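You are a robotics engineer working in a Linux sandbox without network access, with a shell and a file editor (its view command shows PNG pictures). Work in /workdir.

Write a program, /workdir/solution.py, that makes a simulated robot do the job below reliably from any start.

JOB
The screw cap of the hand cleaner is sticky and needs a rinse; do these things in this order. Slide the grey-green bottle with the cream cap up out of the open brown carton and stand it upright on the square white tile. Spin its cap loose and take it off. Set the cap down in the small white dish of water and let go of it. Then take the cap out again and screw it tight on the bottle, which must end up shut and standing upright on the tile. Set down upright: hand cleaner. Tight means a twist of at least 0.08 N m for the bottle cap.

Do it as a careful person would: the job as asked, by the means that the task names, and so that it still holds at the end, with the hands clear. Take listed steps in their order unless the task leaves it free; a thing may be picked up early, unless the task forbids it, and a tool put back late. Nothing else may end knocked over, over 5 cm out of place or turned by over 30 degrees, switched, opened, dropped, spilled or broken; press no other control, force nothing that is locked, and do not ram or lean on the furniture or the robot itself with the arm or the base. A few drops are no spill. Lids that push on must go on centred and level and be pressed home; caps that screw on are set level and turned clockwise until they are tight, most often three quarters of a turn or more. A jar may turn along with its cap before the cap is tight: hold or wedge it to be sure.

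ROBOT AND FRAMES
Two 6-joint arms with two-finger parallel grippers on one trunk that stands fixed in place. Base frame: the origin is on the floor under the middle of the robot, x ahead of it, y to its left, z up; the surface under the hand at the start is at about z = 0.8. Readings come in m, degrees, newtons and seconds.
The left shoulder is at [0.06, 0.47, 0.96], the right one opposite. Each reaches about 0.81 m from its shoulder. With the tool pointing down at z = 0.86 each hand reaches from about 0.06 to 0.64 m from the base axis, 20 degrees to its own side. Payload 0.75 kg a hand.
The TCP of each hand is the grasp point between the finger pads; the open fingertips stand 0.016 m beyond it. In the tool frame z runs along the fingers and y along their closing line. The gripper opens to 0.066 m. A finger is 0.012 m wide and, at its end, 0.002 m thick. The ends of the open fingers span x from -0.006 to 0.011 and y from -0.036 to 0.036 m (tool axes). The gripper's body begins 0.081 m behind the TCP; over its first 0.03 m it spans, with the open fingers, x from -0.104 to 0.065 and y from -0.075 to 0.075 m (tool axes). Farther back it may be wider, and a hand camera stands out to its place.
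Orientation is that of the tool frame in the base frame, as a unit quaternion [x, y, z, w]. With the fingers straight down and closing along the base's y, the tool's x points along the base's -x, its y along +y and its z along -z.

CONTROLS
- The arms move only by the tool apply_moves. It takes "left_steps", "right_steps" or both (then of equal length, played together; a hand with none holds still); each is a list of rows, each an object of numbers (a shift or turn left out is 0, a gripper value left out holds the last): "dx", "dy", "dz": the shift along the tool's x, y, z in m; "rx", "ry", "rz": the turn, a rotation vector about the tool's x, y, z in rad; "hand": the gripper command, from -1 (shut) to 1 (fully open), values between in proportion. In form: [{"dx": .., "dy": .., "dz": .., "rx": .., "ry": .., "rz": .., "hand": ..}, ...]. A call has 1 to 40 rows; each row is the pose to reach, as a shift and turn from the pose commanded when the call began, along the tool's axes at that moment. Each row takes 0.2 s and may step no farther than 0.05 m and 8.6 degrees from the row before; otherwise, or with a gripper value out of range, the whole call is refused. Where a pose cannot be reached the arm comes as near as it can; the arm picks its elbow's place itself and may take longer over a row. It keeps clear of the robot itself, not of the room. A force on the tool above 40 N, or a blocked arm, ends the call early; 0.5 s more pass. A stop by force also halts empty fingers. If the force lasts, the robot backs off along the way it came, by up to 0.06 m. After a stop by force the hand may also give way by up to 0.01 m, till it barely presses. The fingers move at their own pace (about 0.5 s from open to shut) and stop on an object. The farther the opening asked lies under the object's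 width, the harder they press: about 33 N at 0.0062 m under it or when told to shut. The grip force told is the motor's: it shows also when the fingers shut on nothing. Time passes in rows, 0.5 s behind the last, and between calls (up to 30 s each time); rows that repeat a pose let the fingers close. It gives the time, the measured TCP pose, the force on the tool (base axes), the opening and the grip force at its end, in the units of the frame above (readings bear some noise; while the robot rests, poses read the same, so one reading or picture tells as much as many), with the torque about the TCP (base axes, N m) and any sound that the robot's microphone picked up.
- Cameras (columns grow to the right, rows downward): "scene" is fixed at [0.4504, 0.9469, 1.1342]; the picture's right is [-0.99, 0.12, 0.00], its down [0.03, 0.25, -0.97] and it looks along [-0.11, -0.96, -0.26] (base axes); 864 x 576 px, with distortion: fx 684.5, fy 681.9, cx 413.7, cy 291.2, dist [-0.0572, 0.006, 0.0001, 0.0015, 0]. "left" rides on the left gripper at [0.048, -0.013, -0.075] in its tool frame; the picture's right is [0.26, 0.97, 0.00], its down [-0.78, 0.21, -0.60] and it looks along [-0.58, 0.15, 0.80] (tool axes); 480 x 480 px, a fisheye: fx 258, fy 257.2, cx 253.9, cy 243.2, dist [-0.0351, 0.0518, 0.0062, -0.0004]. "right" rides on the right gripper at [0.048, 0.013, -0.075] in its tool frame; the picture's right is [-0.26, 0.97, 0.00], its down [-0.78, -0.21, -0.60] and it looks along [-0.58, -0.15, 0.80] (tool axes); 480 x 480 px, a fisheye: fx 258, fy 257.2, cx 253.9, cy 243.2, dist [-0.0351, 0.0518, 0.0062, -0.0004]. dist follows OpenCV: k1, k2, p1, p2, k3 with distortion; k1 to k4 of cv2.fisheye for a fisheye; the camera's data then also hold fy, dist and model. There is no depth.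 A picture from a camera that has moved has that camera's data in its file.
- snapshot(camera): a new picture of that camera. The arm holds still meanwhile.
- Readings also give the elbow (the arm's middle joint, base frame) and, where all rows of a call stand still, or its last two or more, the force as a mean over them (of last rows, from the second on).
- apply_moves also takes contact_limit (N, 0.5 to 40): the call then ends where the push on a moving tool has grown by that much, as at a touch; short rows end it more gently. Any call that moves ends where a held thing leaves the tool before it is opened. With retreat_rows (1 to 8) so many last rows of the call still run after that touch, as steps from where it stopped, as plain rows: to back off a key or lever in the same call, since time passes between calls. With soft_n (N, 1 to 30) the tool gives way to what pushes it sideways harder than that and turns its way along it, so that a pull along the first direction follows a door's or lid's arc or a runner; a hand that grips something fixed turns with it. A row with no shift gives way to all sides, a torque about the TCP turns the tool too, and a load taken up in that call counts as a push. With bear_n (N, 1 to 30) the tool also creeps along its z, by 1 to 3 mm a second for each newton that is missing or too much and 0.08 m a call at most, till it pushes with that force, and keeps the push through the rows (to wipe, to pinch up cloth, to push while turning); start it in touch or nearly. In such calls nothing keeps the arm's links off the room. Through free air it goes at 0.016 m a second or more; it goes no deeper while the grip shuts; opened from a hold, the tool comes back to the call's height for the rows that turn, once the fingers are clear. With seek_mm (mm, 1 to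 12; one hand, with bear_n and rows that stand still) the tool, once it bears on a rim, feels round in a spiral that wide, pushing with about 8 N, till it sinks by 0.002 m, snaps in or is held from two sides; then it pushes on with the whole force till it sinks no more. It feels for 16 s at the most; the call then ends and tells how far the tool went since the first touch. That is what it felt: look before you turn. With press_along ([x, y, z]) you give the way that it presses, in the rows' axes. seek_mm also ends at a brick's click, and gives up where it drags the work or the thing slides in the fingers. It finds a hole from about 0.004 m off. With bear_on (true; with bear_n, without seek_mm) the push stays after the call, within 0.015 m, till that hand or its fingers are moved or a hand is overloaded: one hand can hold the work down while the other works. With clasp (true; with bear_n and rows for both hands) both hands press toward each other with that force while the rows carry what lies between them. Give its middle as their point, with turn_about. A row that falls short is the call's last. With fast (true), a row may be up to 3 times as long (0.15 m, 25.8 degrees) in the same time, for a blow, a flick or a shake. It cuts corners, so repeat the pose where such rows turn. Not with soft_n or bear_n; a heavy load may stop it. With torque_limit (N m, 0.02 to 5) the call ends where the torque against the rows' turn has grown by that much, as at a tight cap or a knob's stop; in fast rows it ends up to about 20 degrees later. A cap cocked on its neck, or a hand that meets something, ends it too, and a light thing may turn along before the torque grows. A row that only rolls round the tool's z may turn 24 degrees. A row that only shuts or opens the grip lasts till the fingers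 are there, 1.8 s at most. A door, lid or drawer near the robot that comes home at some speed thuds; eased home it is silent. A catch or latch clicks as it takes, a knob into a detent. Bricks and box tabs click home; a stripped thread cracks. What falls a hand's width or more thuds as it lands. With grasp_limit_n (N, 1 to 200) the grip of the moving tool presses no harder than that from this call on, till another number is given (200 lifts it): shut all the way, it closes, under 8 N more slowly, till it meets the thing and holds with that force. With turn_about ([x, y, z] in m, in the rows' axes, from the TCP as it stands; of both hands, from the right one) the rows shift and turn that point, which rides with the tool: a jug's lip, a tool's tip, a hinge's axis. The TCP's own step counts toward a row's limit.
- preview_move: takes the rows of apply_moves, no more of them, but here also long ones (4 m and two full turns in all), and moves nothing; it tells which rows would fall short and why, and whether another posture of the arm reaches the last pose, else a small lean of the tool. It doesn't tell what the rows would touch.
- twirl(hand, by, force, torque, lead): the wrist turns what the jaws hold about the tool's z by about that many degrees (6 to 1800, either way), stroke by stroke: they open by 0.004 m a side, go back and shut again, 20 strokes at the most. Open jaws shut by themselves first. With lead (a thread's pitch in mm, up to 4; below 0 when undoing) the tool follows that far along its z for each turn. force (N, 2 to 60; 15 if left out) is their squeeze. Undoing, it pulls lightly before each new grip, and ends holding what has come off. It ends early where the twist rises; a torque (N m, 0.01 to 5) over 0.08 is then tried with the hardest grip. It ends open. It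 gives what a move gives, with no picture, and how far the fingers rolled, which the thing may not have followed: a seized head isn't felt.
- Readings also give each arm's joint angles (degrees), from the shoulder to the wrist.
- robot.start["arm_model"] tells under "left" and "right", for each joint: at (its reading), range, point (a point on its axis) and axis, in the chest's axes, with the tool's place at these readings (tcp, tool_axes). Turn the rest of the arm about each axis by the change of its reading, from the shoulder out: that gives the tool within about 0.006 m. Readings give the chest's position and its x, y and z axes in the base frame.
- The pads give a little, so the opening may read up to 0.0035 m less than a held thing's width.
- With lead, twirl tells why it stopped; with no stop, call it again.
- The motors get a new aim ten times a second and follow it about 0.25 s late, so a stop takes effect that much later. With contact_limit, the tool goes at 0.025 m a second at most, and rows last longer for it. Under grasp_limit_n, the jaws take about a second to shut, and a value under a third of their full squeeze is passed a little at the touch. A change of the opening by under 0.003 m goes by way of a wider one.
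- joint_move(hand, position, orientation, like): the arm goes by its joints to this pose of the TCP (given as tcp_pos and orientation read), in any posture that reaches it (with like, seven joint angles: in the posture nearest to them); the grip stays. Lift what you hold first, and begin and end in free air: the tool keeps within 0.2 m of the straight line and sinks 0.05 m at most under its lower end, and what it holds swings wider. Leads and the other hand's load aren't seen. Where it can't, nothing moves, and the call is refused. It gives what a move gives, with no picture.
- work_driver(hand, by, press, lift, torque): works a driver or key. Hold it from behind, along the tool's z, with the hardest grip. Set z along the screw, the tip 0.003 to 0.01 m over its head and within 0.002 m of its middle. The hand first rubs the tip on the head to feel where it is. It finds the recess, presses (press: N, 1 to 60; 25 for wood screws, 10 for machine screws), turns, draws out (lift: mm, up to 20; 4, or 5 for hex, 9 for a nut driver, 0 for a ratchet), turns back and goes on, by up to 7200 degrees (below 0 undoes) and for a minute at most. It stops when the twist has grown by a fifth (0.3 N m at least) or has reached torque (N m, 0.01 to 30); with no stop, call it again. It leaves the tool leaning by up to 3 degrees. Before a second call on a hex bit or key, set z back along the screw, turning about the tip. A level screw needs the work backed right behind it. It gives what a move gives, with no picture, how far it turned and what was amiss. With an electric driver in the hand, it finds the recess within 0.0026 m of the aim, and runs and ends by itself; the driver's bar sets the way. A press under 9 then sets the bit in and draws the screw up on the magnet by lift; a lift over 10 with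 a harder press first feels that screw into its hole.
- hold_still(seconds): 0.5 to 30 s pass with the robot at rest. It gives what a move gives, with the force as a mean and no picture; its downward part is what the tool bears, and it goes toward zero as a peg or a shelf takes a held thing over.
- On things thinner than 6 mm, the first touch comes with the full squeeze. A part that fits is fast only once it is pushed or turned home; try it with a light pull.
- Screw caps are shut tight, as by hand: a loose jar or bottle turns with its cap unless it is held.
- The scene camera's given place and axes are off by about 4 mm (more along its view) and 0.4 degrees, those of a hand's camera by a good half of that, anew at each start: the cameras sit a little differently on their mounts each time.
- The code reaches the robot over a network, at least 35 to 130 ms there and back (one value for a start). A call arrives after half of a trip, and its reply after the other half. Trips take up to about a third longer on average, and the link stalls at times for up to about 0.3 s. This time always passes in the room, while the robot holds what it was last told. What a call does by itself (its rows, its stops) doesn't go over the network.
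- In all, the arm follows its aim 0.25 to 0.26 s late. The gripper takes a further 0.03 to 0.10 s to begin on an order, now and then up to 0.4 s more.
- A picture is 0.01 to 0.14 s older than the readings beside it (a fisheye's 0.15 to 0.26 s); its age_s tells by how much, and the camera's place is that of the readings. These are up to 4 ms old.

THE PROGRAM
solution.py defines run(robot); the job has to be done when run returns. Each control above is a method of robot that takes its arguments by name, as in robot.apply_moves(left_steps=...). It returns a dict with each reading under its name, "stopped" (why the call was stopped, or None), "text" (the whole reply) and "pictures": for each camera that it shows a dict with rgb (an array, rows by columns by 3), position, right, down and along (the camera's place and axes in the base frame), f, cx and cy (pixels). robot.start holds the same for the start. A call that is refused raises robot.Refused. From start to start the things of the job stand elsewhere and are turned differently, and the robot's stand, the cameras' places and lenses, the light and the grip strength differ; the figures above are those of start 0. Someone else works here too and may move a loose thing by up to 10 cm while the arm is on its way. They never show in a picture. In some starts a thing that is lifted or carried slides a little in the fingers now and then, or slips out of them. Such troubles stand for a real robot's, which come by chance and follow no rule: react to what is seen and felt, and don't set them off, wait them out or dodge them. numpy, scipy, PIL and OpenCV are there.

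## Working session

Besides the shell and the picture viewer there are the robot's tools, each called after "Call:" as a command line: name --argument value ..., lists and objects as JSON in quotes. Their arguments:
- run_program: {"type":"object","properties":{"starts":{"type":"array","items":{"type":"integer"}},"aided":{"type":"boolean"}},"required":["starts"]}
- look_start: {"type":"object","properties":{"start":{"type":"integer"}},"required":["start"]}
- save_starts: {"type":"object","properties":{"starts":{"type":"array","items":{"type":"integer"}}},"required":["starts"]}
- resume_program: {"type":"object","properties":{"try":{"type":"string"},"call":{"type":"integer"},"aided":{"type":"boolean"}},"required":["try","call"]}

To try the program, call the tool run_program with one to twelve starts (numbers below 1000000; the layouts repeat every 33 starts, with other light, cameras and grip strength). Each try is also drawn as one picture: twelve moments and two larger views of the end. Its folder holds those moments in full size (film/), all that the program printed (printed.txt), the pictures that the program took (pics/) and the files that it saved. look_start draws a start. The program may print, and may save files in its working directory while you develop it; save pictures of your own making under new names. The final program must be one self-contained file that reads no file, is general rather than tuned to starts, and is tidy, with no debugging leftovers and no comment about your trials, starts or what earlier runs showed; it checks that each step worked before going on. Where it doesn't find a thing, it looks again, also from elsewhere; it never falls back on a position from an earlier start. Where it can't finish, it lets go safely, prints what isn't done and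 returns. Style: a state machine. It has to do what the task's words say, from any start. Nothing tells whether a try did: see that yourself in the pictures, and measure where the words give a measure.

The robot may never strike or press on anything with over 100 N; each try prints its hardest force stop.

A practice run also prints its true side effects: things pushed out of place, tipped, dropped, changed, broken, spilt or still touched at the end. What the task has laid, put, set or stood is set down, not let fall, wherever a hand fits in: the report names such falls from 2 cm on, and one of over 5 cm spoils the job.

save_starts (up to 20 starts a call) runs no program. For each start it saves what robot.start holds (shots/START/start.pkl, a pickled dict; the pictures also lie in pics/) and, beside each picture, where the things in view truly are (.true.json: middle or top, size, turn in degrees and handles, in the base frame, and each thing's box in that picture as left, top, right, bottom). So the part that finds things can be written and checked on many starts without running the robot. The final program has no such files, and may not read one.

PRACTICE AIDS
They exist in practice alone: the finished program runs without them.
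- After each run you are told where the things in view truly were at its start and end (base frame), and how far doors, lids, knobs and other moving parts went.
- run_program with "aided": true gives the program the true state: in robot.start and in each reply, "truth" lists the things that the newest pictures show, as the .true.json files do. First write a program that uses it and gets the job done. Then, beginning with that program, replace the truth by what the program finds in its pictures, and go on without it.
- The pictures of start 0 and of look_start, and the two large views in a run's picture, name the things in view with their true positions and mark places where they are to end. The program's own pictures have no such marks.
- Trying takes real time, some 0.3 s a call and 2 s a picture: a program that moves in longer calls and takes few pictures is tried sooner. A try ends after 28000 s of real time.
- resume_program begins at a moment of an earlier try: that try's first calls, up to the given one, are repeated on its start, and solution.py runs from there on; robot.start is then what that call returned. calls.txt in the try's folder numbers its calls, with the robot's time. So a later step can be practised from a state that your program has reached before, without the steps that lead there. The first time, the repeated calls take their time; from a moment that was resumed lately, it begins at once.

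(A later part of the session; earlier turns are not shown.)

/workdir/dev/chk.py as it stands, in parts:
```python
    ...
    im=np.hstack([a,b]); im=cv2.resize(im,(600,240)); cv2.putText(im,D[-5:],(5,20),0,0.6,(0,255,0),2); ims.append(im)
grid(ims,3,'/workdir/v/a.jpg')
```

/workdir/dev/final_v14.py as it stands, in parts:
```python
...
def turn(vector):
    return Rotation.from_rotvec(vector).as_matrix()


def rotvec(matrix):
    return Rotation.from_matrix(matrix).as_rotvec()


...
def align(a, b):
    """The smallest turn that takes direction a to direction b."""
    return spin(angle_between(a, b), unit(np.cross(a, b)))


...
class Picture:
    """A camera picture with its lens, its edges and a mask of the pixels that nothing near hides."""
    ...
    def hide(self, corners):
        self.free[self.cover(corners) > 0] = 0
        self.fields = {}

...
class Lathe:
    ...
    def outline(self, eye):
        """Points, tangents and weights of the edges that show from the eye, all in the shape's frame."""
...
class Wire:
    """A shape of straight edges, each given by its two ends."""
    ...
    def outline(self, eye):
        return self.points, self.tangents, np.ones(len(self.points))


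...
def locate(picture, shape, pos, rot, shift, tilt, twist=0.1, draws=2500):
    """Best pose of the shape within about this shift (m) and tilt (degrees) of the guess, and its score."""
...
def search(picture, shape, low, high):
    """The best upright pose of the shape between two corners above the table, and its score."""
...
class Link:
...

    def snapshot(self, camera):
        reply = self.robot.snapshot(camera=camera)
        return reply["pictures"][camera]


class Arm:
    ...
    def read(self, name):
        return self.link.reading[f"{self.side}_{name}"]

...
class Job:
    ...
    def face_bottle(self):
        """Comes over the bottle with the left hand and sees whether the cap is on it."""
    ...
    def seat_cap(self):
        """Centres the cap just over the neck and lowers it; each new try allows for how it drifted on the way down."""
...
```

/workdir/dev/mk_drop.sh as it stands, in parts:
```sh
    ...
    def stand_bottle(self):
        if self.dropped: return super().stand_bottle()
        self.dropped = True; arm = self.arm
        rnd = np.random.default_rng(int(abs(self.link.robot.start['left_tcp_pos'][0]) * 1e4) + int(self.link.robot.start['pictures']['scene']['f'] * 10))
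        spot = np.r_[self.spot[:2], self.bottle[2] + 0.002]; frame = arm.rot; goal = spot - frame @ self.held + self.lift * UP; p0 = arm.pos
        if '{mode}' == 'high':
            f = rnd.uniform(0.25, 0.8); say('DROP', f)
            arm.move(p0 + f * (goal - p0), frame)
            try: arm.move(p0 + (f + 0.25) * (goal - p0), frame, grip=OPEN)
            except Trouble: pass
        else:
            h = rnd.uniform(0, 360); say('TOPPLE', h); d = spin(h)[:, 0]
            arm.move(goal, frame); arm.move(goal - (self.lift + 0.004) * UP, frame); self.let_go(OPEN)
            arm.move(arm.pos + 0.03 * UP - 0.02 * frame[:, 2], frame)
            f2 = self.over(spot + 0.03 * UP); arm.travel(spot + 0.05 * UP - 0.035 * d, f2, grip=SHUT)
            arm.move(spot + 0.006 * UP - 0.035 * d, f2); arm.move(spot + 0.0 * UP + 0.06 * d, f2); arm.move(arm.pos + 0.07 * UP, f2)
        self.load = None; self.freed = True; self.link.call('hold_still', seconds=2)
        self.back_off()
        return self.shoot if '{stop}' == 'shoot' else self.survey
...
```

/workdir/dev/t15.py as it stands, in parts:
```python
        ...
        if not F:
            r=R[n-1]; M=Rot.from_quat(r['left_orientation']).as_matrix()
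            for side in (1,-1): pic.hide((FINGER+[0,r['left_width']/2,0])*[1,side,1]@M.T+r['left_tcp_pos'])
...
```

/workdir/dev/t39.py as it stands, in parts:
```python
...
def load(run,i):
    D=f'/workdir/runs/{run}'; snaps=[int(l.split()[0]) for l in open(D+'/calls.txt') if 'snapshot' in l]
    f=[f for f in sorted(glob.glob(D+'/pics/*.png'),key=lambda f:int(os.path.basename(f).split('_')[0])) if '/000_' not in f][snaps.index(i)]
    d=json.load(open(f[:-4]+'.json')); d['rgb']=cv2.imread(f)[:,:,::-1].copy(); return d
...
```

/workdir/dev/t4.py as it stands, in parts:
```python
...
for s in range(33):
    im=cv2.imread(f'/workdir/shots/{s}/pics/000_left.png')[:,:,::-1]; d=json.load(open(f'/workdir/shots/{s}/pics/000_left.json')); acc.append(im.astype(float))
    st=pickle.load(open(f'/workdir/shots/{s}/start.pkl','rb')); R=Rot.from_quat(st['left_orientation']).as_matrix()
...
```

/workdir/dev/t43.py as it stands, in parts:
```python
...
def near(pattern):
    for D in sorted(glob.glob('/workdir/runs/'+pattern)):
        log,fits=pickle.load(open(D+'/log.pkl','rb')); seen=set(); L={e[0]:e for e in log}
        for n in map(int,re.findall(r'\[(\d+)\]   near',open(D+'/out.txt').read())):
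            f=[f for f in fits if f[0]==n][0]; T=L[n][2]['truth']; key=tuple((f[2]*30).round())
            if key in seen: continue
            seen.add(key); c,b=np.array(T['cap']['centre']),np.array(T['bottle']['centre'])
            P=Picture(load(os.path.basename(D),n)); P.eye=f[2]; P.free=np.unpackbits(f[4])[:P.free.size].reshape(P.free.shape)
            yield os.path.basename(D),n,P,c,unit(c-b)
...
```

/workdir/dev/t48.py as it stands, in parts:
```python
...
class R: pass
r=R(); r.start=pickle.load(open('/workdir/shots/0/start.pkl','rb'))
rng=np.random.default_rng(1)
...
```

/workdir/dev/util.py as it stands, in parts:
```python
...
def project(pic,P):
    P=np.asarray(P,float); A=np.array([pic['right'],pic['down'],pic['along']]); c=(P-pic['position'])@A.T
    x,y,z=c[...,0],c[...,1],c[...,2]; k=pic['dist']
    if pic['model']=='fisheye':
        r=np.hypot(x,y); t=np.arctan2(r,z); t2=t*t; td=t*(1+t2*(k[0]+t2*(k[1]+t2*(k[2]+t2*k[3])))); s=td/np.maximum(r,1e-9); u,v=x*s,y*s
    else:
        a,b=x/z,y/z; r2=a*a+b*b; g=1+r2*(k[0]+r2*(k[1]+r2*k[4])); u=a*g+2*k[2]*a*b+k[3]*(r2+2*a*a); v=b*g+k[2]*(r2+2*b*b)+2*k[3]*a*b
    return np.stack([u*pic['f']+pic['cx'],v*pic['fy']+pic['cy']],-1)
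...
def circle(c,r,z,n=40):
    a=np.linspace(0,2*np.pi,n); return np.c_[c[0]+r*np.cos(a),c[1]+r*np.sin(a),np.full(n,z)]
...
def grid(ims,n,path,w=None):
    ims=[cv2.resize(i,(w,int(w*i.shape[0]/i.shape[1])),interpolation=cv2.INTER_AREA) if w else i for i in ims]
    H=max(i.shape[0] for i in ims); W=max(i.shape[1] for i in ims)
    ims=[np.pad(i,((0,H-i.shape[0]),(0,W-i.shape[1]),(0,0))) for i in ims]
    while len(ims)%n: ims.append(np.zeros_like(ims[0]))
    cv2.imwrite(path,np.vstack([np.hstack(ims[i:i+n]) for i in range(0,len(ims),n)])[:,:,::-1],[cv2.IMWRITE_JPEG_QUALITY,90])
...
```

```bash
cd /workdir/dev; cat > t49.py <<'EOF'
import sys,os,glob,json,cv2,numpy as np,importlib.util
sp=importlib.util.spec_from_file_location('S','/workdir/dev/final_v14.py'); S=importlib.util.module_from_spec(sp); sp.loader.exec_module(S)
from util import grid
np.set_printoptions(suppress=True,linewidth=200)
run=sys.argv[1]; a,b=int(sys.argv[2]),int(sys.argv[3])
D=f'/workdir/runs/{run}'; snaps=[int(l.split()[0]) for l in open(D+'/calls.txt') if 'snapshot' in l]
F=[f for f in sorted(glob.glob(D+'/pics/*.png'),key=lambda f:int(os.path.basename(f).split('_')[0])) if '/000_' not in f]
def data(f):
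    d=json.load(open(f[:-4]+'.json')); d['rgb']=cv2.imread(f)[:,:,::-1].copy(); return d
d0=data(D+'/pics/000_left.png'); print({k:v for k,v in d0.items() if k!='rgb'})
A=np.array([[0.26,0.97,0],[-0.78,0.21,-0.60],[-0.58,0.15,0.80]]); u,_,vt=np.linalg.svd(A); A=u@vt
import pickle
st=pickle.load(open('/workdir/shots/0/start.pkl','rb')); p=st['pictures']['left']; R=S.Rotation.from_quat(st['left_orientation']).as_matrix()
A=np.array([p['right'],p['down'],p['along']])@R; E=(np.array(p['position'])-st['left_tcp_pos'])@R
def tool(d):
    R=np.array([d['right'],d['down'],d['along']]).T@A; return np.array(d['position'])-R@E,R
pos,rot=tool(d0); pic=S.Picture(d0); edges=S.FINGER_EDGES+[0,0.033,0]
p,_,sc=S.locate(pic,S.Wire(np.vstack([edges,edges*[1,-1,1]]),0.0015),pos,rot,0.0025,0.05,0.05,900); mount=pic.axes@(pos-p); print(mount*1000,sc)
bottle=None; held=np.array([0.0025,0,0.012]); ims=[]
for n,f in zip(snaps,F):
    if not a<=n<=b: continue
    d=data(f); pos,rot=tool(d); pic=S.Picture(d,mount)
    for s in (1,-1): pic.hide((S.FINGER+[0,0.0115,0])*[1,s,1]@rot.T+pos)
    c,cr,cs=S.locate(pic,S.CAP,pos+rot@held,np.eye(3),0.003,0.3,draws=600); held=rot.T@(c-pos)
    c2,cr2,cs2=S.locate(pic,S.CAP,c,np.eye(3),0.002,8,draws=1500)
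    pic.hide(S.CAP_HULL+c)
    if bottle is None:
        bottle,br,bs=S.search(pic,S.BODY,(pos[0]-0.1,pos[1]-0.1,0.937),pos[:2]+0.1); level=S.align(S.UP,br[:,2]); print('level',np.degrees(S.rotvec(level)))
    elif n<=int(sys.argv[4]):
        bottle,br,bs=S.locate(pic,S.BODY,bottle,level,0.006,2); level=S.align(S.UP,br[:,2]); print('level',np.degrees(S.rotvec(level)))
    else: bottle,br,bs=S.locate(pic,S.BODY,bottle,level,0.005,0.3)
    print(n,'tcp',(pos*1000).round(1),'z',rot[:,2].round(2),'gap',((c-bottle)@level*1000).round(1),'bottle',(bottle*1000).round(1),'held',(held*1000).round(1),'cap tilt',np.degrees(S.rotvec(S.align(level[:,2],cr2[:,2]))).round(0),round(cs,2),round(cs2,2),round(bs,2))
    im=cv2.resize(d['rgb'][90:270,170:350],None,fx=2.5,fy=2.5,interpolation=cv2.INTER_CUBIC)
    for sh,P,Rr,col in ((S.CAP,c,cr,(255,0,0)),(S.BODY,bottle,br,(0,0,255))):
        pts,_,w=sh.outline((pic.eye-P)@Rr)
        for q in pic.project(pts@Rr.T+P): cv2.circle(im,tuple(np.int32((q-[170,90]+0.5)*2.5)),1,col,-1)
    cv2.putText(im,str(n),(5,20),0,0.6,(0,255,0),2); ims.append(im)
grid(ims[-12:],4,'/workdir/v/a.jpg')
EOF
python t49.py 062_start84020 183 260 186
```

```text
{'position': [0.2252, 0.0827, 1.1431], 'right': [-0.2543, 0.9671, 0.0104], 'down': [0.7797, 0.1986, 0.5938], 'along': [0.5721, 0.1591, -0.8045], 'f': 258.0, 'cx': 253.9, 'cy': 243.2, 'fy': 257.2, 'dist': [-0.0351, 0.0518, 0.0062, -0.0004], 'model': 'fisheye', 'age_s': 0.195}
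[0.85435902 1.25598337 6.15658709] 0.954025148010092
level [-0.46144186 -3.63340984  0.        ]
183 tcp [ 393.3  107.4 1037.7] z [-0.12 -0.12 -0.99] gap [25.5 18.8 80.3] bottle [369.9  88.4 945.1] held [ 2.5 -0.1 11.1] cap tilt [-5.  9. -0.] 0.57 0.71 0.74
level [ 0.2089198 -3.2130575  0.       ]
186 tcp [ 368.    91.8 1002. ] z [ 0.05 -0.05 -1.  ] gap [ 4.2 -5.9 39.6] bottle [365.2  99.2 951.1] held [ 2.4  0.2 11.1] cap tilt [-3. -0. -0.] 0.57 0.67 0.64
191 tcp [364.8  99.4 984.1] z [ 0.04 -0.03 -1.  ] gap [ 0.4 -1.  27.7] bottle [365.  102.1 945.1] held [ 2.4  0.3 11.2] cap tilt [-2.  0. -0.] 0.67 0.72 0.56
193 tcp [367.7 102.3 969.9] z [ 0.04 -0.03 -1.  ] gap [-0.2  0.1 17.1] bottle [367.9 104.  941.6] held [ 2.4  0.3 11.1] cap tilt [-2.  0. -0.] 0.66 0.71 0.52
197 tcp [368.6 103.6 959. ] z [ 0.03 -0.02 -1.  ] gap [-1.3  0.6 11.5] bottle [369.4 105.  936.7] held [ 2.6  0.2 10.8] cap tilt [-1.  0. -0.] 0.67 0.74 0.52
199 tcp [369.9 104.4 959. ] z [ 0.03 -0.02 -1.  ] gap [-0.1  1.3 12.7] bottle [369.5 105.  935.6] held [ 2.6  0.2 10.7] cap tilt [-1.  0. -0.] 0.71 0.75 0.53
201 tcp [373.1 103.1 952.2] z [ 0.05 -0.04 -1.  ] gap [ 1.  -0.7  6.6] bottle [371.9 105.4 935.4] held [ 2.3  0.4 10.1] cap tilt [-7. -4. -0.] 0.67 0.79 0.47
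205 tcp [372.4 105.6 965. ] z [ 0.05 -0.03 -1.  ] gap [ 2.8  1.8 15.2] bottle [370.1 105.  937.7] held [ 1.8  0.2 11.9] cap tilt [-6. -3. -0.] 0.66 0.81 0.56
209 tcp [369.5 105.9 959.5] z [ 0.04 -0.04 -1.  ] gap [-0.2  1.3 10.4] bottle [369.9 105.5 937. ] held [ 1.7  0.2 12. ] cap tilt [-6. -3. -0.] 0.65 0.79 0.55
213 tcp [370.3 107.7 959. ] z [ 0.05 -0.03 -1.  ] gap [ 0.5  3.  10.3] bottle [370.1 105.8 936.6] held [ 1.7  0.2 12. ] cap tilt [-6. -3. -0.] 0.66 0.8 0.55
215 tcp [371.3 106.  952.5] z [ 0.06 -0.05 -1.  ] gap [0.5 0.6 6.8] bottle [371.  106.6 934.5] held [ 1.9  0.4 11.1] cap tilt [-8. -4. -0.] 0.7 0.84 0.51
219 tcp [373.1 106.1 965.3] z [ 0.06 -0.05 -1.  ] gap [ 3.6  1.7 14.7] bottle [370.3 105.3 938.1] held [ 1.6  0.3 12.3] cap tilt [-7. -4. -0.] 0.67 0.82 0.54
223 tcp [369.4 107.  958. ] z [ 0.03 -0.03 -1.  ] gap [-0.9  3.1 10.8] bottle [370.2 105.3 936.1] held [ 2.   0.3 11.1] cap tilt [-6. -2. -0.] 0.69 0.84 0.56
227 tcp [371.2 106.  956.3] z [ 0.04 -0.03 -1.  ] gap [ 0.6  2.6 11.4] bottle [370.7 105.6 935.1] held [2.5 0.9 9.6] cap tilt [-7. -3. -0.] 0.68 0.81 0.55
229 tcp [372.9 105.1 951.7] z [ 0.05 -0.04 -1.  ] gap [1.3 0.6 7.1] bottle [371.9 105.6 932.9] held [ 1.5  0.5 11.5] cap tilt [-10.  -6.  -1.] 0.64 0.86 0.49
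233 tcp [372.9 106.1 962.5] z [ 0.05 -0.04 -1.  ] gap [ 3.1  1.5 12.2] bottle [370.7 105.2 937.2] held [ 1.   0.3 12.9] cap tilt [-9. -6. -1.] 0.63 0.82 0.55
235 tcp [370.6 106.4 960.5] z [ 0.04 -0.03 -1.  ] gap [ 1.2  1.5 10.7] bottle [370.3 105.4 936.3] held [ 0.9  0.5 13.3] cap tilt [-9. -5. -1.] 0.64 0.81 0.55
237 tcp [369.5 106.4 959.8] z [ 0.04 -0.03 -1.  ] gap [ 0.1  1.6 10.9] bottle [370.1 105.4 935.9] held [ 1.   0.3 13. ] cap tilt [-9. -5. -1.] 0.65 0.8 0.54
239 tcp [369.9 105.4 952. ] z [ 0.05 -0.05 -1.  ] gap [-0.6 -0.2  5.6] bottle [370.9 106.4 934.5] held [ 1.3  0.4 11.9] cap tilt [-10.  -6.  -1.] 0.64 0.85 0.49
243 tcp [371.1 107.3 961.9] z [ 0.04 -0.03 -1.  ] gap [ 1.8  2.8 11.2] bottle [370.2 105.3 937.4] held [ 1.   0.4 13.1] cap tilt [-8. -5. -0.] 0.64 0.81 0.56
247 tcp [370.7 106.2 958.5] z [ 0.03 -0.03 -1.  ] gap [0.6 1.8 9.2] bottle [370.5 105.1 936.4] held [ 1.1  0.2 12.9] cap tilt [-9. -5. -0.] 0.66 0.79 0.54
251 tcp [372.3 106.4 959.6] z [ 0.04 -0.03 -1.  ] gap [2.6 1.7 9.6] bottle [370.5 105.4 936.5] held [ 0.9  0.5 13.3] cap tilt [-8. -5. -0.] 0.65 0.81 0.54
255 tcp [370.3 106.1 959.7] z [ 0.03 -0.02 -1.  ] gap [ 0.5  1.9 10.2] bottle [370.4 104.9 936.4] held [ 1.1  0.3 13. ] cap tilt [-8. -5. -0.] 0.67 0.79 0.54
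258 tcp [371.4 106.6 959.4] z [ 0.04 -0.02 -1.  ] gap [1.7 2.3 9.6] bottle [370.5 105.1 936.5] held [ 1.   0.4 13.2] cap tilt [-8. -5. -0.] 0.66 0.81 0.58
260 tcp [374.  105.  951.7] z [ 0.05 -0.04 -1.  ] gap [1.5 0.3 4.2] bottle [372.8 105.5 935.5] held [ 1.3  0.4 11.9] cap tilt [-10.  -6.  -1.] 0.62 0.86 0.49
```

View /workdir/v/a.jpg

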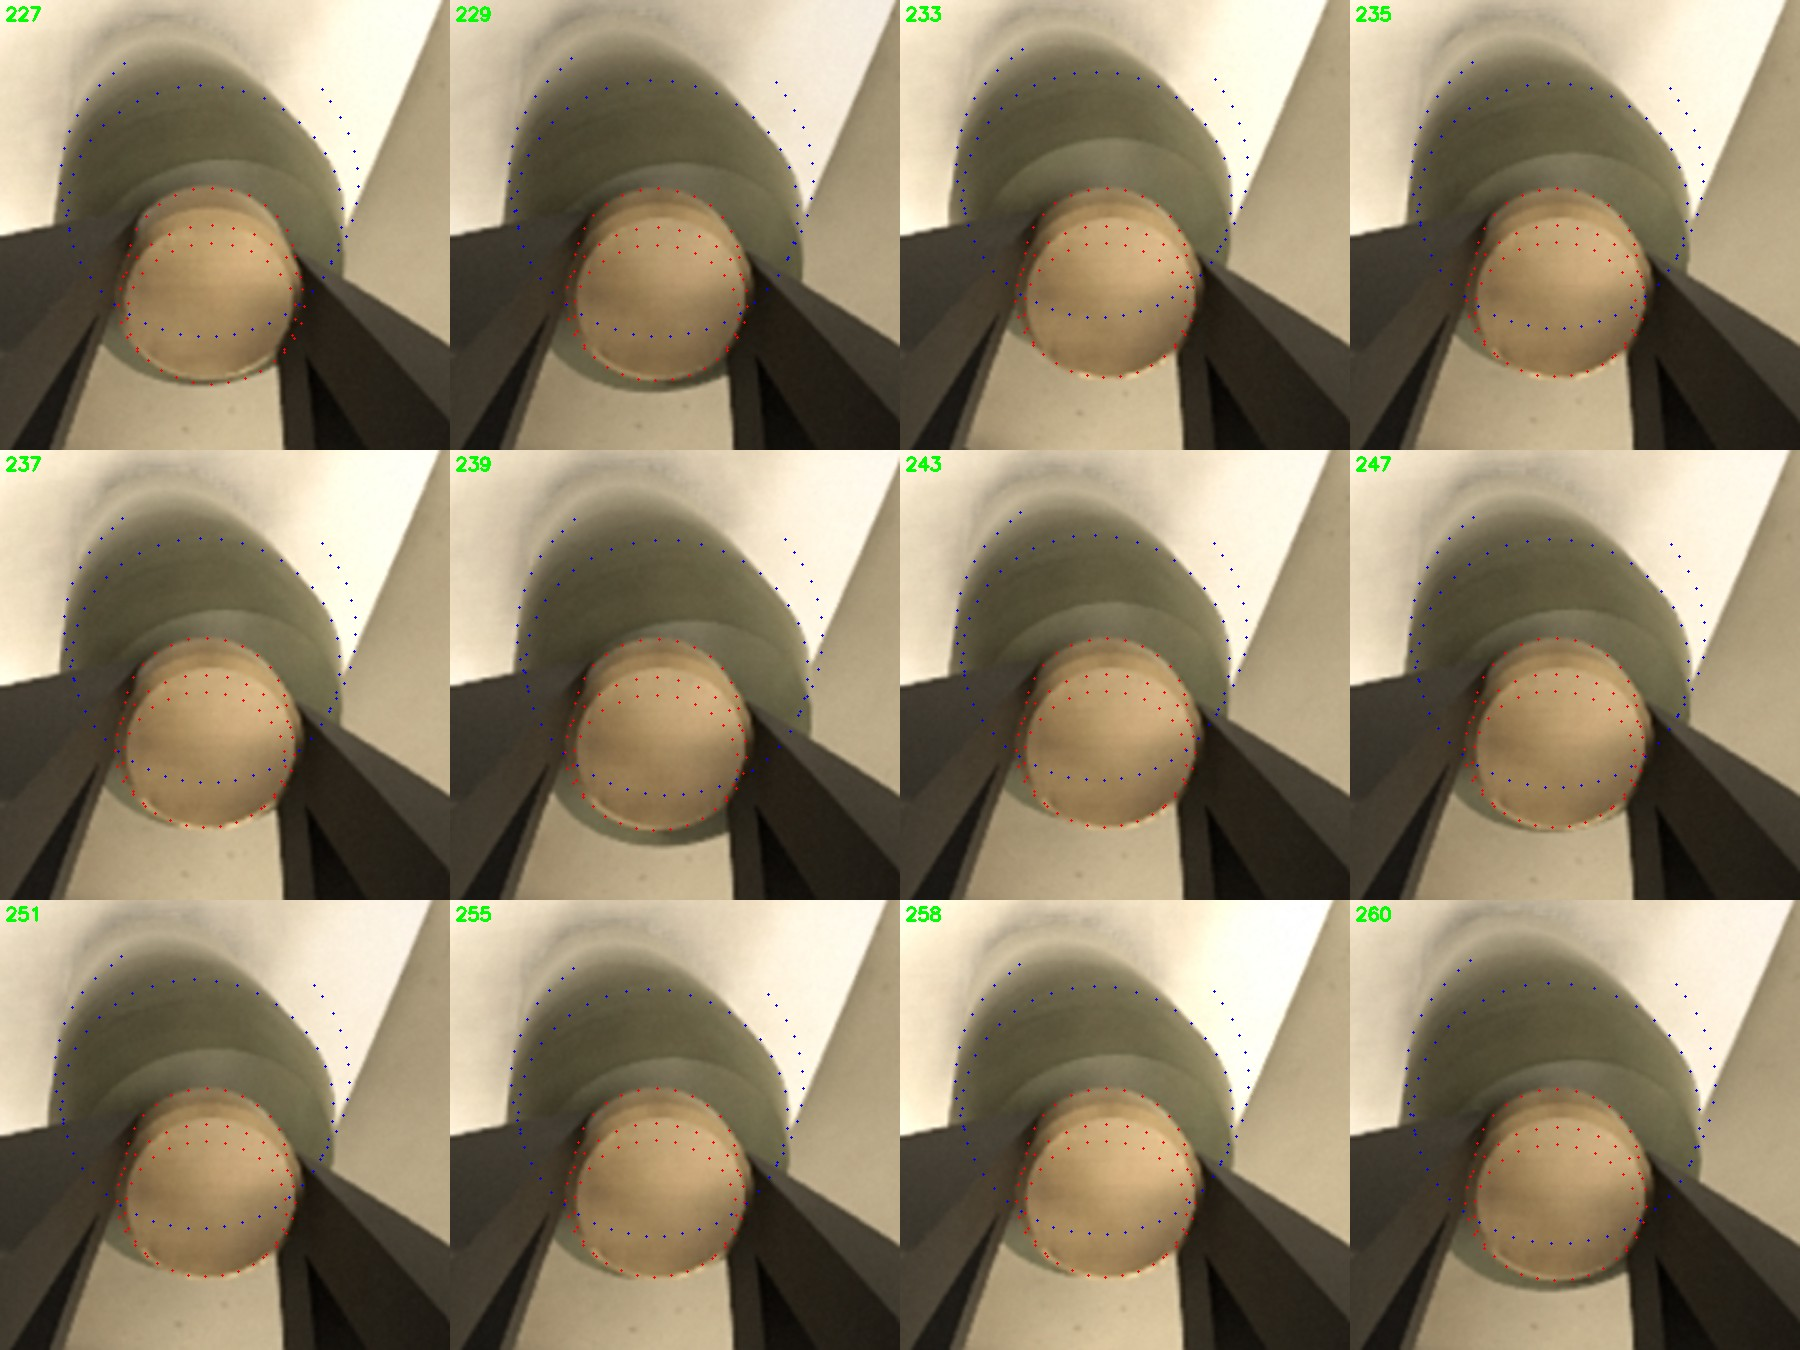

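```bash
cd /workdir/dev; cat > t50.py <<'EOF'
import sys,os,glob,json,cv2,numpy as np,importlib.util,pickle
sp=importlib.util.spec_from_file_location('S','/workdir/dev/final_v14.py'); S=importlib.util.module_from_spec(sp); sp.loader.exec_module(S)
from util import grid
np.set_printoptions(suppress=True,linewidth=200)
run=sys.argv[1]; ns=[int(x) for x in sys.argv[2:]]
D=f'/workdir/runs/{run}'; snaps=[int(l.split()[0]) for l in open(D+'/calls.txt') if 'snapshot' in l]
F=[f for f in sorted(glob.glob(D+'/pics/*.png'),key=lambda f:int(os.path.basename(f).split('_')[0])) if '/000_' not in f]
def data(f):
    d=json.load(open(f[:-4]+'.json')); d['rgb']=cv2.imread(f)[:,:,::-1].copy(); return d
d0=data(D+'/pics/000_left.png')
st=pickle.load(open('/workdir/shots/0/start.pkl','rb')); p=st['pictures']['left']; R=S.Rotation.from_quat(st['left_orientation']).as_matrix()
A=np.array([p['right'],p['down'],p['along']])@R; E=(np.array(p['position'])-st['left_tcp_pos'])@R
def tool(d):
    R=np.array([d['right'],d['down'],d['along']]).T@A; return np.array(d['position'])-R@E,R
pos,rot=tool(d0); pic=S.Picture(d0); edges=S.FINGER_EDGES+[0,0.033,0]
p,_,sc=S.locate(pic,S.Wire(np.vstack([edges,edges*[1,-1,1]]),0.0015),pos,rot,0.0025,0.05,0.05,900); mount=pic.axes@(pos-p)
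held=np.array([0.0025,0,0.012]); ims=[]
for n,f in zip(snaps,F):
    if n not in ns: continue
    d=data(f); pos,rot=tool(d); pic=S.Picture(d,mount)
    for s in (1,-1): pic.hide((S.FINGER+[0,0.0115,0])*[1,s,1]@rot.T+pos)
    c,cr,cs=S.locate(pic,S.CAP,pos+rot@held,np.eye(3),0.003,0.3,draws=600)
    pic.hide(S.CAP_HULL+c)
    fits=[S.locate(pic,S.BODY,np.array([0.371,0.103,z]),S.turn(np.radians([tx,ty,0])),0.008,3,draws=3000) for z in (0.925,0.94) for tx,ty in ((0,0),(0,-3))]
    fits.append(S.locate(pic,S.WHOLE_BODY,np.array([0.371,0.103,0.935]),np.eye(3),0.008,3,draws=3000))
    for b,br,bs in fits: print(n,(b*1000).round(1),np.degrees(S.rotvec(S.align(S.UP,br[:,2]))).round(1),round(bs,2),'gap',((c-b)@br*1000).round(1))
    bottle,br,bs=max(fits[:4],key=lambda f:f[2])
    im=cv2.resize(d['rgb'][80:260,170:350],None,fx=2.5,fy=2.5,interpolation=cv2.INTER_CUBIC)
    for sh,P,Rr,col in ((S.CAP,c,cr,(255,0,0)),(S.BODY,bottle,br,(0,0,255))):
        pts,_,w=sh.outline((pic.eye-P)@Rr)
        for q in pic.project(pts@Rr.T+P): cv2.circle(im,tuple(np.int32((q-[170,80]+0.5)*2.5)),1,col,-1)
    cv2.putText(im,str(n),(5,20),0,0.6,(0,255,0),2); ims.append(im)
grid(ims[-12:],4,'/workdir/v/a.jpg')
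EOF
python t50.py 062_start84020 183 186 191 193 197 201 258 260
```

```text
183 [372.7  88.2 944.5] [-0.6  0.4  0. ] 0.73 gap [17.  18.7 82.5]
183 [369.5  87.8 943.8] [-0.2 -4.1  0. ] 0.74 gap [26.6 19.8 81.2]
183 [372.5  89.  946. ] [-0.9 -0.   0. ] 0.74 gap [17.8 17.6 81. ]
183 [369.8  89.4 946.8] [-1.4 -4.1  0. ] 0.76 gap [26.2 16.5 78.6]
183 [373.9  92.3 946.5] [-6.2  1.5  0. ] 0.8 gap [14.2  6.8 81.7]
186 [376.   95.8 937.3] [-2.3  2.3  0. ] 0.73 gap [-10.9  -4.7  52.9]
186 [373.3  94.5 938.5] [-0.5 -1.9  0. ] 0.62 gap [-4.3 -1.8 52.4]
186 [375.6  95.7 938.1] [-2.1  1.8  0. ] 0.72 gap [-10.   -4.5  52.3]
186 [373.3  94.9 939. ] [-0.8 -1.7  0. ] 0.63 gap [-4.5 -2.4 51.9]
186 [374.9  98.7 938. ] [-6.4  1.6  0. ] 0.74 gap [ -9.2 -11.3  51.6]
191 [376.9  97.4 938.2] [-2.4  1.7  0. ] 0.61 gap [-14.1   2.2  34.2]
191 [365.9 102.3 938.9] [ 0.5 -3.5  0. ] 0.54 gap [ 0.1 -1.  33.9]
191 [376.3  97.3 939.5] [-2.1  0.9  0. ] 0.61 gap [-13.    2.5  33.2]
191 [365.8 102.2 941. ] [ 0.3 -3.2  0. ] 0.55 gap [-0.1 -1.1 31.8]
191 [377.6  99.2 939.9] [-6.3  2.7  0. ] 0.76 gap [-15.3  -1.7  32.1]
193 [369.3 103.9 936.4] [ 0.8 -0.9  0. ] 0.49 gap [-2.2  0.4 22.2]
193 [368.5 104.1 937. ] [ 0.1 -2.6  0. ] 0.49 gap [-0.7 -0.1 21.7]
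193 [378.2  98.8 940.7] [-1.9  0.7  0. ] 0.56 gap [-11.7   4.6  17.9]
193 [368.  103.9 939.4] [ 0.3 -3.7  0. ] 0.52 gap [ 0.1  0.2 19.2]
193 [377.7 101.7 940. ] [-6.2  1.4  0. ] 0.69 gap [-11.4   0.3  18.4]
197 [371.3 105.1 933.4] [ 0.3 -0.1  0. ] 0.49 gap [-3.7  0.5 14.6]
197 [369.4 105.  933.4] [ 0.  -3.1  0. ] 0.51 gap [-1.1  0.5 14.8]
197 [369.2 104.9 937. ] [ 1.2 -1.2  0. ] 0.52 gap [-1.5  0.8 11.1]
197 [367.8 105.  938.8] [ 0.6 -3.9  0. ] 0.54 gap [0.3 0.6 9.3]
197 [377.  103.3 941. ] [-7.   0.7  0. ] 0.7 gap [-9.6  1.3  7.1]
201 [373.7 105.2 931.7] [0.9 0.3 0. ] 0.47 gap [-1.  -0.7  9.2]
201 [371.8 105.4 932.2] [ 0.3 -2.7  0. ] 0.51 gap [ 1.3 -1.   8.7]
201 [373.4 105.3 934.1] [ 0.7 -0.2  0. ] 0.5 gap [-0.6 -0.9  6.7]
201 [370.1 105.3 937.8] [ 0.9 -3.1  0. ] 0.48 gap [ 2.8 -1.   3. ]
201 [379.1 103.7 941.9] [-6.7  0.8  0. ] 0.67 gap [-6.3  0.8 -1. ]
258 [371.6 104.9 935.4] [ 1. -1.  0.] 0.55 gap [-0.1  2.7 11.1]
258 [370.4 105.1 935.1] [ 0.7 -2.7  0. ] 0.55 gap [ 1.5  2.4 11.4]
258 [369.9 105.1 938. ] [ 1.3 -1.4  0. ] 0.55 gap [1.7 2.5 8.4]
258 [370.7 105.2 937.2] [-0.1 -3.   0. ] 0.56 gap [1.2 2.2 9.2]
258 [376.7 103.2 942.4] [-7.1  0.3  0. ] 0.67 gap [-5.4  3.7  4.5]
260 [374.4 105.3 932.3] [ 0.6 -0.1  0. ] 0.47 gap [-0.3  0.7  7.7]
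260 [372.2 105.3 932.3] [ 0.3 -3.7  0. ] 0.52 gap [2.3 0.7 7.6]
260 [374.1 105.4 934.1] [ 0.6 -0.6  0. ] 0.49 gap [-0.1  0.6  5.9]
260 [371.6 105.4 936.6] [ 1.  -4.2  0. ] 0.52 gap [2.6 0.6 3.2]
260 [379.  103.7 939.9] [-7.1  0.3  0. ] 0.65 gap [-5.   2.2  0.3]
```

View /workdir/v/a.jpg

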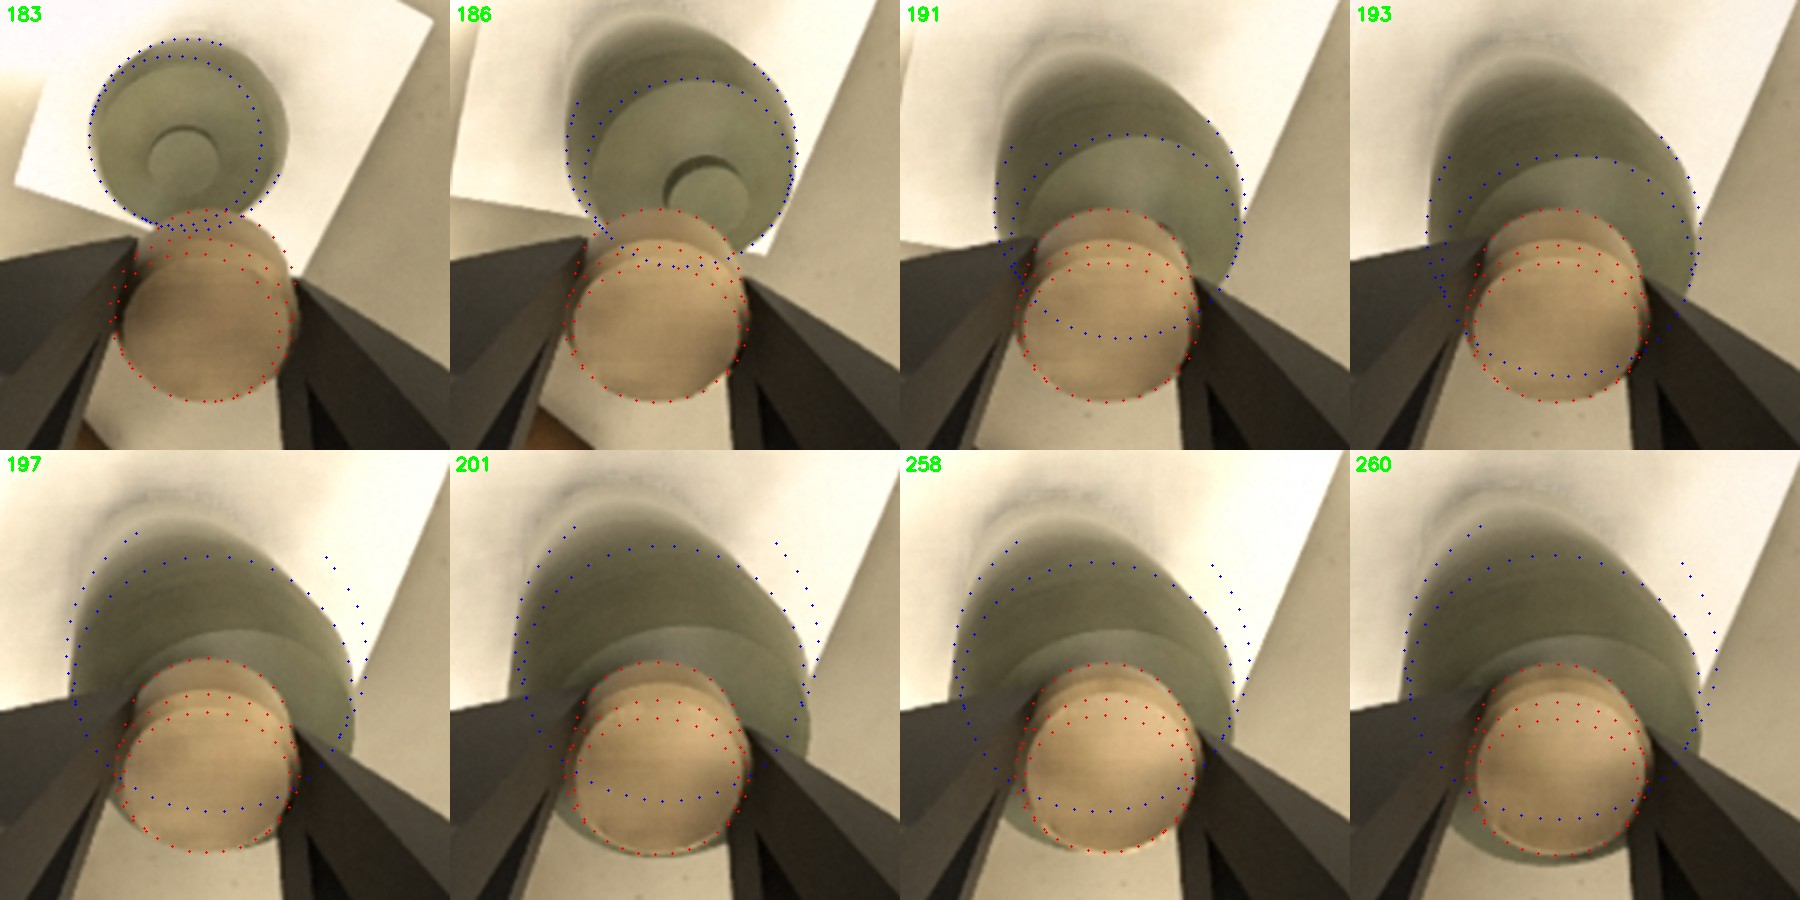

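```bash
cd /workdir/dev; nproc; cat > t51.py <<'EOF'
import sys,os,glob,json,cv2,re,numpy as np,importlib.util,pickle
os.environ['OMP_NUM_THREADS']='1'; cv2.setNumThreads(1)
sp=importlib.util.spec_from_file_location('S','/workdir/dev/final_v14.py'); S=importlib.util.module_from_spec(sp); sp.loader.exec_module(S)
from multiprocessing import Pool
np.set_printoptions(suppress=True,linewidth=200)
def data(f):
    d=json.load(open(f[:-4]+'.json')); d['rgb']=cv2.imread(f)[:,:,::-1].copy(); return d
tl=lambda r: np.degrees(S.rotvec(S.align(S.UP,r[:,2])))[:2].round(1)
def one(D):
  try:
    t=open(D+'/out.txt').read(); log,fits=pickle.load(open(D+'/log.pkl','rb'))
    snaps=[int(l.split()[0]) for l in open(D+'/calls.txt') if 'snapshot' in l]
    F=dict(zip(snaps,[f for f in sorted(glob.glob(D+'/pics/*.png'),key=lambda f:int(os.path.basename(f).split('_')[0])) if '/000_' not in f]))
    m=re.search(r'\[(\d+)\] == face_bottle(?:(?!==).)*\[(\d+)\] == seat_cap.*?\[(\d+)\] == (\w+)',t,re.S); a,b,c=map(int,m.groups()[:3])
    before=[f for f in fits if f[0]<=a and f[1]=='BODY'][-1]
    fb=[f for f in fits if a<f[0]<=b and f[1]=='BODY']; sc=[f for f in fits if b<f[0]<=c and f[1]=='BODY']
    def pic(f):
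        p=S.Picture(data(F[f[0]])); p.eye=f[2]; p.free=np.unpackbits(f[4])[:p.free.size].reshape(p.free.shape); return p
    p=pic(fb[-1]); w=S.locate(p,S.WHOLE_BODY,fb[0][5],before[6],0.006,2,draws=3000)
    p=pic(sc[0]); w2=S.locate(p,S.WHOLE_BODY,w[0],w[1],0.006,2,draws=3000); b2=S.locate(p,S.BODY,w[0],w[1],0.008,0.3,draws=3000)
    return f"{D.split('/')[-1].replace('_start',':'):10} before{tl(before[6])} spot{tl(fb[0][6])} face{tl(fb[-1][6])} {fb[-1][7]:.2f} whole{tl(w[1])} {w[2]:.2f} whole2{tl(w2[1])} {w2[2]:.2f} | seat0 {sc[0][7]:.2f}->{b2[2]:.2f} d{((b2[0]-sc[0][5])*1000).round(1)} n{len(sc)} min{min(f[7] for f in sc):.2f} {m[4]}"
  except Exception as e: return None
Ds=[D for D in sorted(glob.glob('/workdir/runs/0[3-6]*_*')) if os.path.exists(D+'/log.pkl')][-110:]
with Pool(os.cpu_count()) as P:
    for r in P.imap(one,Ds):
        if r: print(r,flush=True)
EOF
OMP_NUM_THREADS=1 OPENBLAS_NUM_THREADS=1 timeout 150 python t51.py
```

```text
2
037:51004  before[-1.7  3.2] spot[-0.9  4.1] face[-1.3  3.9] 0.77 whole[-2.7  1. ] 0.80 whole2[-1.7  2.3] 0.83 | seat0 0.79->0.79 d[-1.9  0.8  0.5] n5 min0.78 spin_down
037:51006  before[ 2.9 -0.6] spot[ 2.8 -1.1] face[ 2.8 -0.9] 0.80 whole[ 2.4 -2.3] 0.62 whole2[ 1.1 -5.1] 0.68 | seat0 0.77->0.75 d[-0.7  0.2  0.2] n2 min0.77 recover
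038:0      before[ 1.7 -0. ] spot[2.2 0.3] face[2.  0.2] 0.82 whole[ 0.6 -2.1] 0.80 whole2[ 0.  -2.8] 0.76 | seat0 0.78->0.74 d[-1.3  0.9  0.3] n4 min0.76 spin_down
038:10     before[-4.5  1.7] spot[-3.3  1.7] face[-3.8  1.7] 0.86 whole[-3.8  1.4] 0.83 whole2[-4.1  1.2] 0.80 | seat0 0.86->0.87 d[-0.1  0.   0. ] n4 min0.82 spin_down
038:14     before[ 1.9 -0.2] spot[ 1.  -0.6] face[ 1.2 -0.3] 0.70 whole[ 0.7 -2.2] 0.70 whole2[ 0.6 -2.7] 0.75 | seat0 0.70->0.71 d[-0.6 -0.1  0.1] n4 min0.65 spin_down
038:22     before[ 1.3 -0.3] spot[ 1.3 -0.6] face[ 1.6 -0.6] 0.88 whole[-1.2 -3.8] 0.85 whole2[-1.8 -5.1] 0.77 | seat0 0.86->0.73 d[-2.2  1.9  0.5] n9 min0.84 spin_down
038:30     before[-1.5  1.3] spot[-2.6  1.5] face[-2.1  1.4] 0.85 whole[-2.3  0.8] 0.81 whole2[-2.4  1.2] 0.86 | seat0 0.85->0.85 d[-0.3  0.1  0.3] n5 min0.83 spin_down
038:4      before[ 2.4 -2.8] spot[ 2.2 -2.2] face[ 2.7 -2.7] 0.85 whole[ 2.1 -3.5] 0.73 whole2[ 0.9 -6. ] 0.71 | seat0 0.82->0.82 d[-0.3  0.2 -0. ] n5 min0.77 spin_down
038:51004  before[-1.9  4.1] spot[-2.1  4.1] face[-1.8  3.8] 0.79 whole[-2.9  1.4] 0.81 whole2[-0.9  3.9] 0.75 | seat0 0.73->0.71 d[-1.5  0.6  0.1] n4 min0.71 spin_down
038:51006  before[ 2.8 -0.5] spot[ 2.4 -1. ] face[ 2.7 -0.9] 0.81 whole[ 2.3 -2.1] 0.67 whole2[ 1.1 -5.1] 0.65 | seat0 0.79->0.77 d[-0.6  0.1  0. ] n4 min0.74 spin_down
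039:0      before[1.6 0.4] spot[1.3 0.3] face[1.3 0.3] 0.81 whole[ 0.7 -1. ] 0.75 whole2[-0.1 -3. ] 0.76 | seat0 0.80->0.78 d[-0.7  0.3  0.3] n4 min0.75 spin_down
039:10     before[-4.3  2.2] spot[-3.   2.5] face[-3.6  1.9] 0.87 whole[-4.   1.2] 0.82 whole2[-4.1  1.3] 0.82 | seat0 0.87->0.87 d[-0.2  0.1 -0. ] n5 min0.81 spin_down
039:14     before[ 1.8 -0.1] spot[1.3 0.1] face[1.9 0. ] 0.72 whole[ 0.4 -2.6] 0.74 whole2[ 0.6 -3.6] 0.73 | seat0 0.72->0.67 d[-2.   1.2  0.4] n5 min0.67 spin_down
039:30     before[-1.7  1.8] spot[-2.3  1. ] face[-1.8  1.4] 0.85 whole[-2.1  1.1] 0.84 whole2[-2.6  1. ] 0.88 | seat0 0.83->0.84 d[-0.1  0.2  0.1] n4 min0.83 spin_down
039:5002   before[-1.9  3.4] spot[-1.2  3.5] face[-1.4  3.6] 0.82 whole[-2.6  0.4] 0.81 whole2[-2.8  0.5] 0.80 | seat0 0.83->0.76 d[-2.   0.7  0.2] n4 min0.71 spin_down
039:51004  before[-1.7  3.9] spot[-1.8  4.3] face[-1.6  3.9] 0.79 whole[-2.8  1.3] 0.82 whole2[-3.5  1. ] 0.74 | seat0 0.73->0.67 d[-1.6  0.7  0.3] n4 min0.68 spin_down
040:10     before[-4.1  1.6] spot[-3.1  1. ] face[-3.5  1.6] 0.86 whole[-5.2 -2.4] 0.80 whole2[-5.9 -3.9] 0.76 | seat0 0.86->0.74 d[-2.8  1.2  0.5] n8 min0.80 spin_down
040:13     before[-1.7  0.6] spot[-1.9  0.7] face[-1.5  0.8] 0.85 whole[-1.8  0.5] 0.78 whole2[-3.5 -2.1] 0.63 | seat0 0.84->0.84 d[-0.1  0.1  0.1] n4 min0.82 spin_down
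040:22     before[ 1.2 -0.9] spot[ 1.2 -1.5] face[ 1.5 -0.9] 0.87 whole[-1. -4.] 0.85 whole2[-1.6 -5.4] 0.78 | seat0 0.85->0.75 d[-2.2  1.7  0.4] n4 min0.82 spin_down
040:27     before[-4.2  2.8] spot[-3.8  2.2] face[-3.9  2.5] 0.85 whole[-4.3 -0.8] 0.76 whole2[-4.9 -2.2] 0.75 | seat0 0.83->0.74 d[-2.   0.3  0.2] n5 min0.81 spin_down
040:4      before[ 2.5 -3.1] spot[ 2.8 -2.1] face[ 2.9 -2.6] 0.84 whole[ 1.9 -3.7] 0.69 whole2[ 0.7 -6.4] 0.76 | seat0 0.83->0.82 d[-0.4  0.5  0.1] n4 min0.81 spin_down
040:51006  before[ 2.4 -0.8] spot[ 3.  -0.8] face[ 2.8 -0.8] 0.82 whole[ 2.7 -1.1] 0.67 whole2[ 2.5 -1.9] 0.64 | seat0 0.78->0.78 d[-0.1  0.1  0. ] n4 min0.74 spin_down
042:62000  before[-1.4  0.1] spot[-0.6  0.2] face[-1.   0.5] 0.80 whole[-2.8 -2.4] 0.77 whole2[-3.3 -2.5] 0.77 | seat0 0.81->0.73 d[-1.9  1.3  0. ] n7 min0.71 spin_down
042:62006  before[ 0.9 -0.4] spot[ 0.1 -0.1] face[0.2 0.1] 0.81 whole[-0.8 -2.4] 0.80 whole2[-0.8 -2.1] 0.80 | seat0 0.80->0.76 d[-1.8  0.7 -0.3] n6 min0.79 spin_down
043:29     before[ 2.3 -2.8] spot[ 1.9 -2.2] face[ 2.  -2.2] 0.82 whole[ 1.4 -4.3] 0.82 whole2[ 0.1 -5.6] 0.78 | seat0 0.80->0.79 d[-1.1  0.3  0.1] n4 min0.72 spin_down
043:3      before[ 1.2 -2.9] spot[ 1.4 -1.9] face[ 1.4 -2.3] 0.84 whole[ 0.2 -4.4] 0.83 whole2[-0.3 -5.3] 0.80 | seat0 0.83->0.80 d[-1.2  0.7  0.1] n4 min0.79 spin_down
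043:51004  before[-1.9  4. ] spot[-1.5  4.7] face[-1.5  4.2] 0.70 whole[-3.1  1.2] 0.73 whole2[-3.8  0.6] 0.73 | seat0 0.73->0.66 d[-2.2  1.4  0.4] n6 min0.65 spin_down
043:51006  before[ 2.5 -0.9] spot[ 2.5 -1.6] face[ 2.6 -1.2] 0.81 whole[ 0.6 -4. ] 0.63 whole2[ 0.6 -6.1] 0.69 | seat0 0.80->0.69 d[-2.1  1.4  0.3] n4 min0.77 spin_down
043:62000  before[-1.1 -0.2] spot[-1.5  1.4] face[-1.2  0.7] 0.79 whole[-2.2 -1.9] 0.77 whole2[-2.9 -2.8] 0.75 | seat0 0.79->0.73 d[-1.5  0.7  0.4] n4 min0.73 spin_down
043:62006  before[0.7 0.4] spot[ 0.6 -0.7] face[ 0.7 -0.3] 0.82 whole[-0.2 -2. ] 0.81 whole2[-1.1 -2.9] 0.77 | seat0 0.75->0.72 d[-1.1  0.6 -0.2] n8 min0.62 spin_down
050:62011  before[ 2.9 -2.5] spot[ 3.1 -2.2] face[ 3.2 -2.4] 0.84 whole[ 2.9 -2.9] 0.82 whole2[ 2.9 -2.9] 0.83 | seat0 0.85->0.85 d[-0.2  0.1  0. ] n6 min0.83 spin_down
050:62017  before[-4.5  1.8] spot[-3.4  1.5] face[-3.9  1.5] 0.85 whole[-4.1  1.1] 0.78 whole2[-4.3  0.8] 0.74 | seat0 0.83->0.83 d[-0.1  0.1  0. ] n4 min0.78 spin_down
056:73010  before[1.7 0.9] spot[ 2.5 -0.2] face[2.1 0.2] 0.82 whole[ 1.1 -0.7] 0.67 whole2[ 0.1 -3.4] 0.72 | seat0 0.78->0.78 d[-0.4  0.5  0.1] n4 min0.72 spin_down
060:73012  before[ 0.8 -0.7] spot[0.1 0.6] face[ 0.3 -0.1] 0.84 whole[-1.2 -3.8] 0.71 whole2[-1.8 -5.2] 0.77 | seat0 0.83->0.73 d[-2.5  1.   0.4] n4 min0.78 spin_down
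060:73018  before[ 0.7 -0.5] spot[0.9 0.2] face[ 1.  -0.4] 0.86 whole[-1.6 -3.5] 0.85 whole2[-2.4 -4.6] 0.78 | seat0 0.86->0.73 d[-2.2  1.8  0.5] n5 min0.83 spin_down
060:73029  before[1.1 1.3] spot[0.7 0.6] face[1.1 1. ] 0.80 whole[0.8 0.2] 0.75 whole2[ 0.3 -1.6] 0.79 | seat0 0.81->0.81 d[-0.3  0.1  0.2] n4 min0.79 spin_down
060:73030  before[0.3 0.3] spot[0.3 0.7] face[0.2 0.7] 0.83 whole[-1.2 -1.3] 0.82 whole2[-1.7 -2.4] 0.81 | seat0 0.83->0.77 d[-1.3  0.8  0.2] n5 min0.81 spin_down
060:73039  before[-4.6  1.5] spot[-3.2  1.3] face[-3.8  1.6] 0.88 whole[-5.8 -2. ] 0.80 whole2[-5.9 -2.1] 0.81 | seat0 0.88->0.75 d[-2.5  1.3  0.4] n11 min0.83 spin_down
060:73043  before[2.  0.3] spot[ 1.  -0.2] face[1.4 0.3] 0.76 whole[-0.  -2.7] 0.76 whole2[-0.3 -2.7] 0.72 | seat0 0.68->0.70 d[-0.7  0.2 -0.9] n4 min0.64 spin_down
060:73048  before[-2.   3.6] spot[-1.9  3.4] face[-1.6  3.6] 0.85 whole[-2.7  0.6] 0.83 whole2[-3.4 -0.3] 0.79 | seat0 0.84->0.75 d[-2.   0.8  0.2] n5 min0.82 spin_down
060:73059  before[-2.1  1.4] spot[-1.8  1.3] face[-1.9  1.5] 0.87 whole[-2.8 -0.4] 0.85 whole2[-2.4  1.1] 0.90 | seat0 0.86->0.83 d[-1.1  0.6  0.1] n5 min0.83 spin_down
060:73072  before[-4.7  2. ] spot[-3.1  1.9] face[-3.8  1.8] 0.89 whole[-4.7  0.5] 0.73 whole2[-4.5  0.8] 0.72 | seat0 0.86->0.85 d[-0.4  0.4 -0.1] n4 min0.82 spin_down
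060:73076  before[1.3 0.5] spot[1.4 0.3] face[1.7 0.2] 0.84 whole[-0.1 -3. ] 0.82 whole2[-0.3 -4.4] 0.72 | seat0 0.75->0.64 d[-2.4  1.4  0.4] n4 min0.68 spin_down
060:73092  before[-2.1  1.6] spot[-0.6  2.7] face[-1.5  2.1] 0.86 whole[-2.4  1.2] 0.88 whole2[-2.8  1.1] 0.89 | seat0 0.85->0.86 d[-0.3  0.5  0.4] n4 min0.84 spin_down
060:73109  before[1.8 0.5] spot[ 1.8 -0.2] face[2. 0.] 0.76 whole[ 1.  -1.8] 0.67 whole2[ 0.8 -3.2] 0.69 | seat0 0.70->0.68 d[-1.   0.5  0.3] n5 min0.69 spin_down
```

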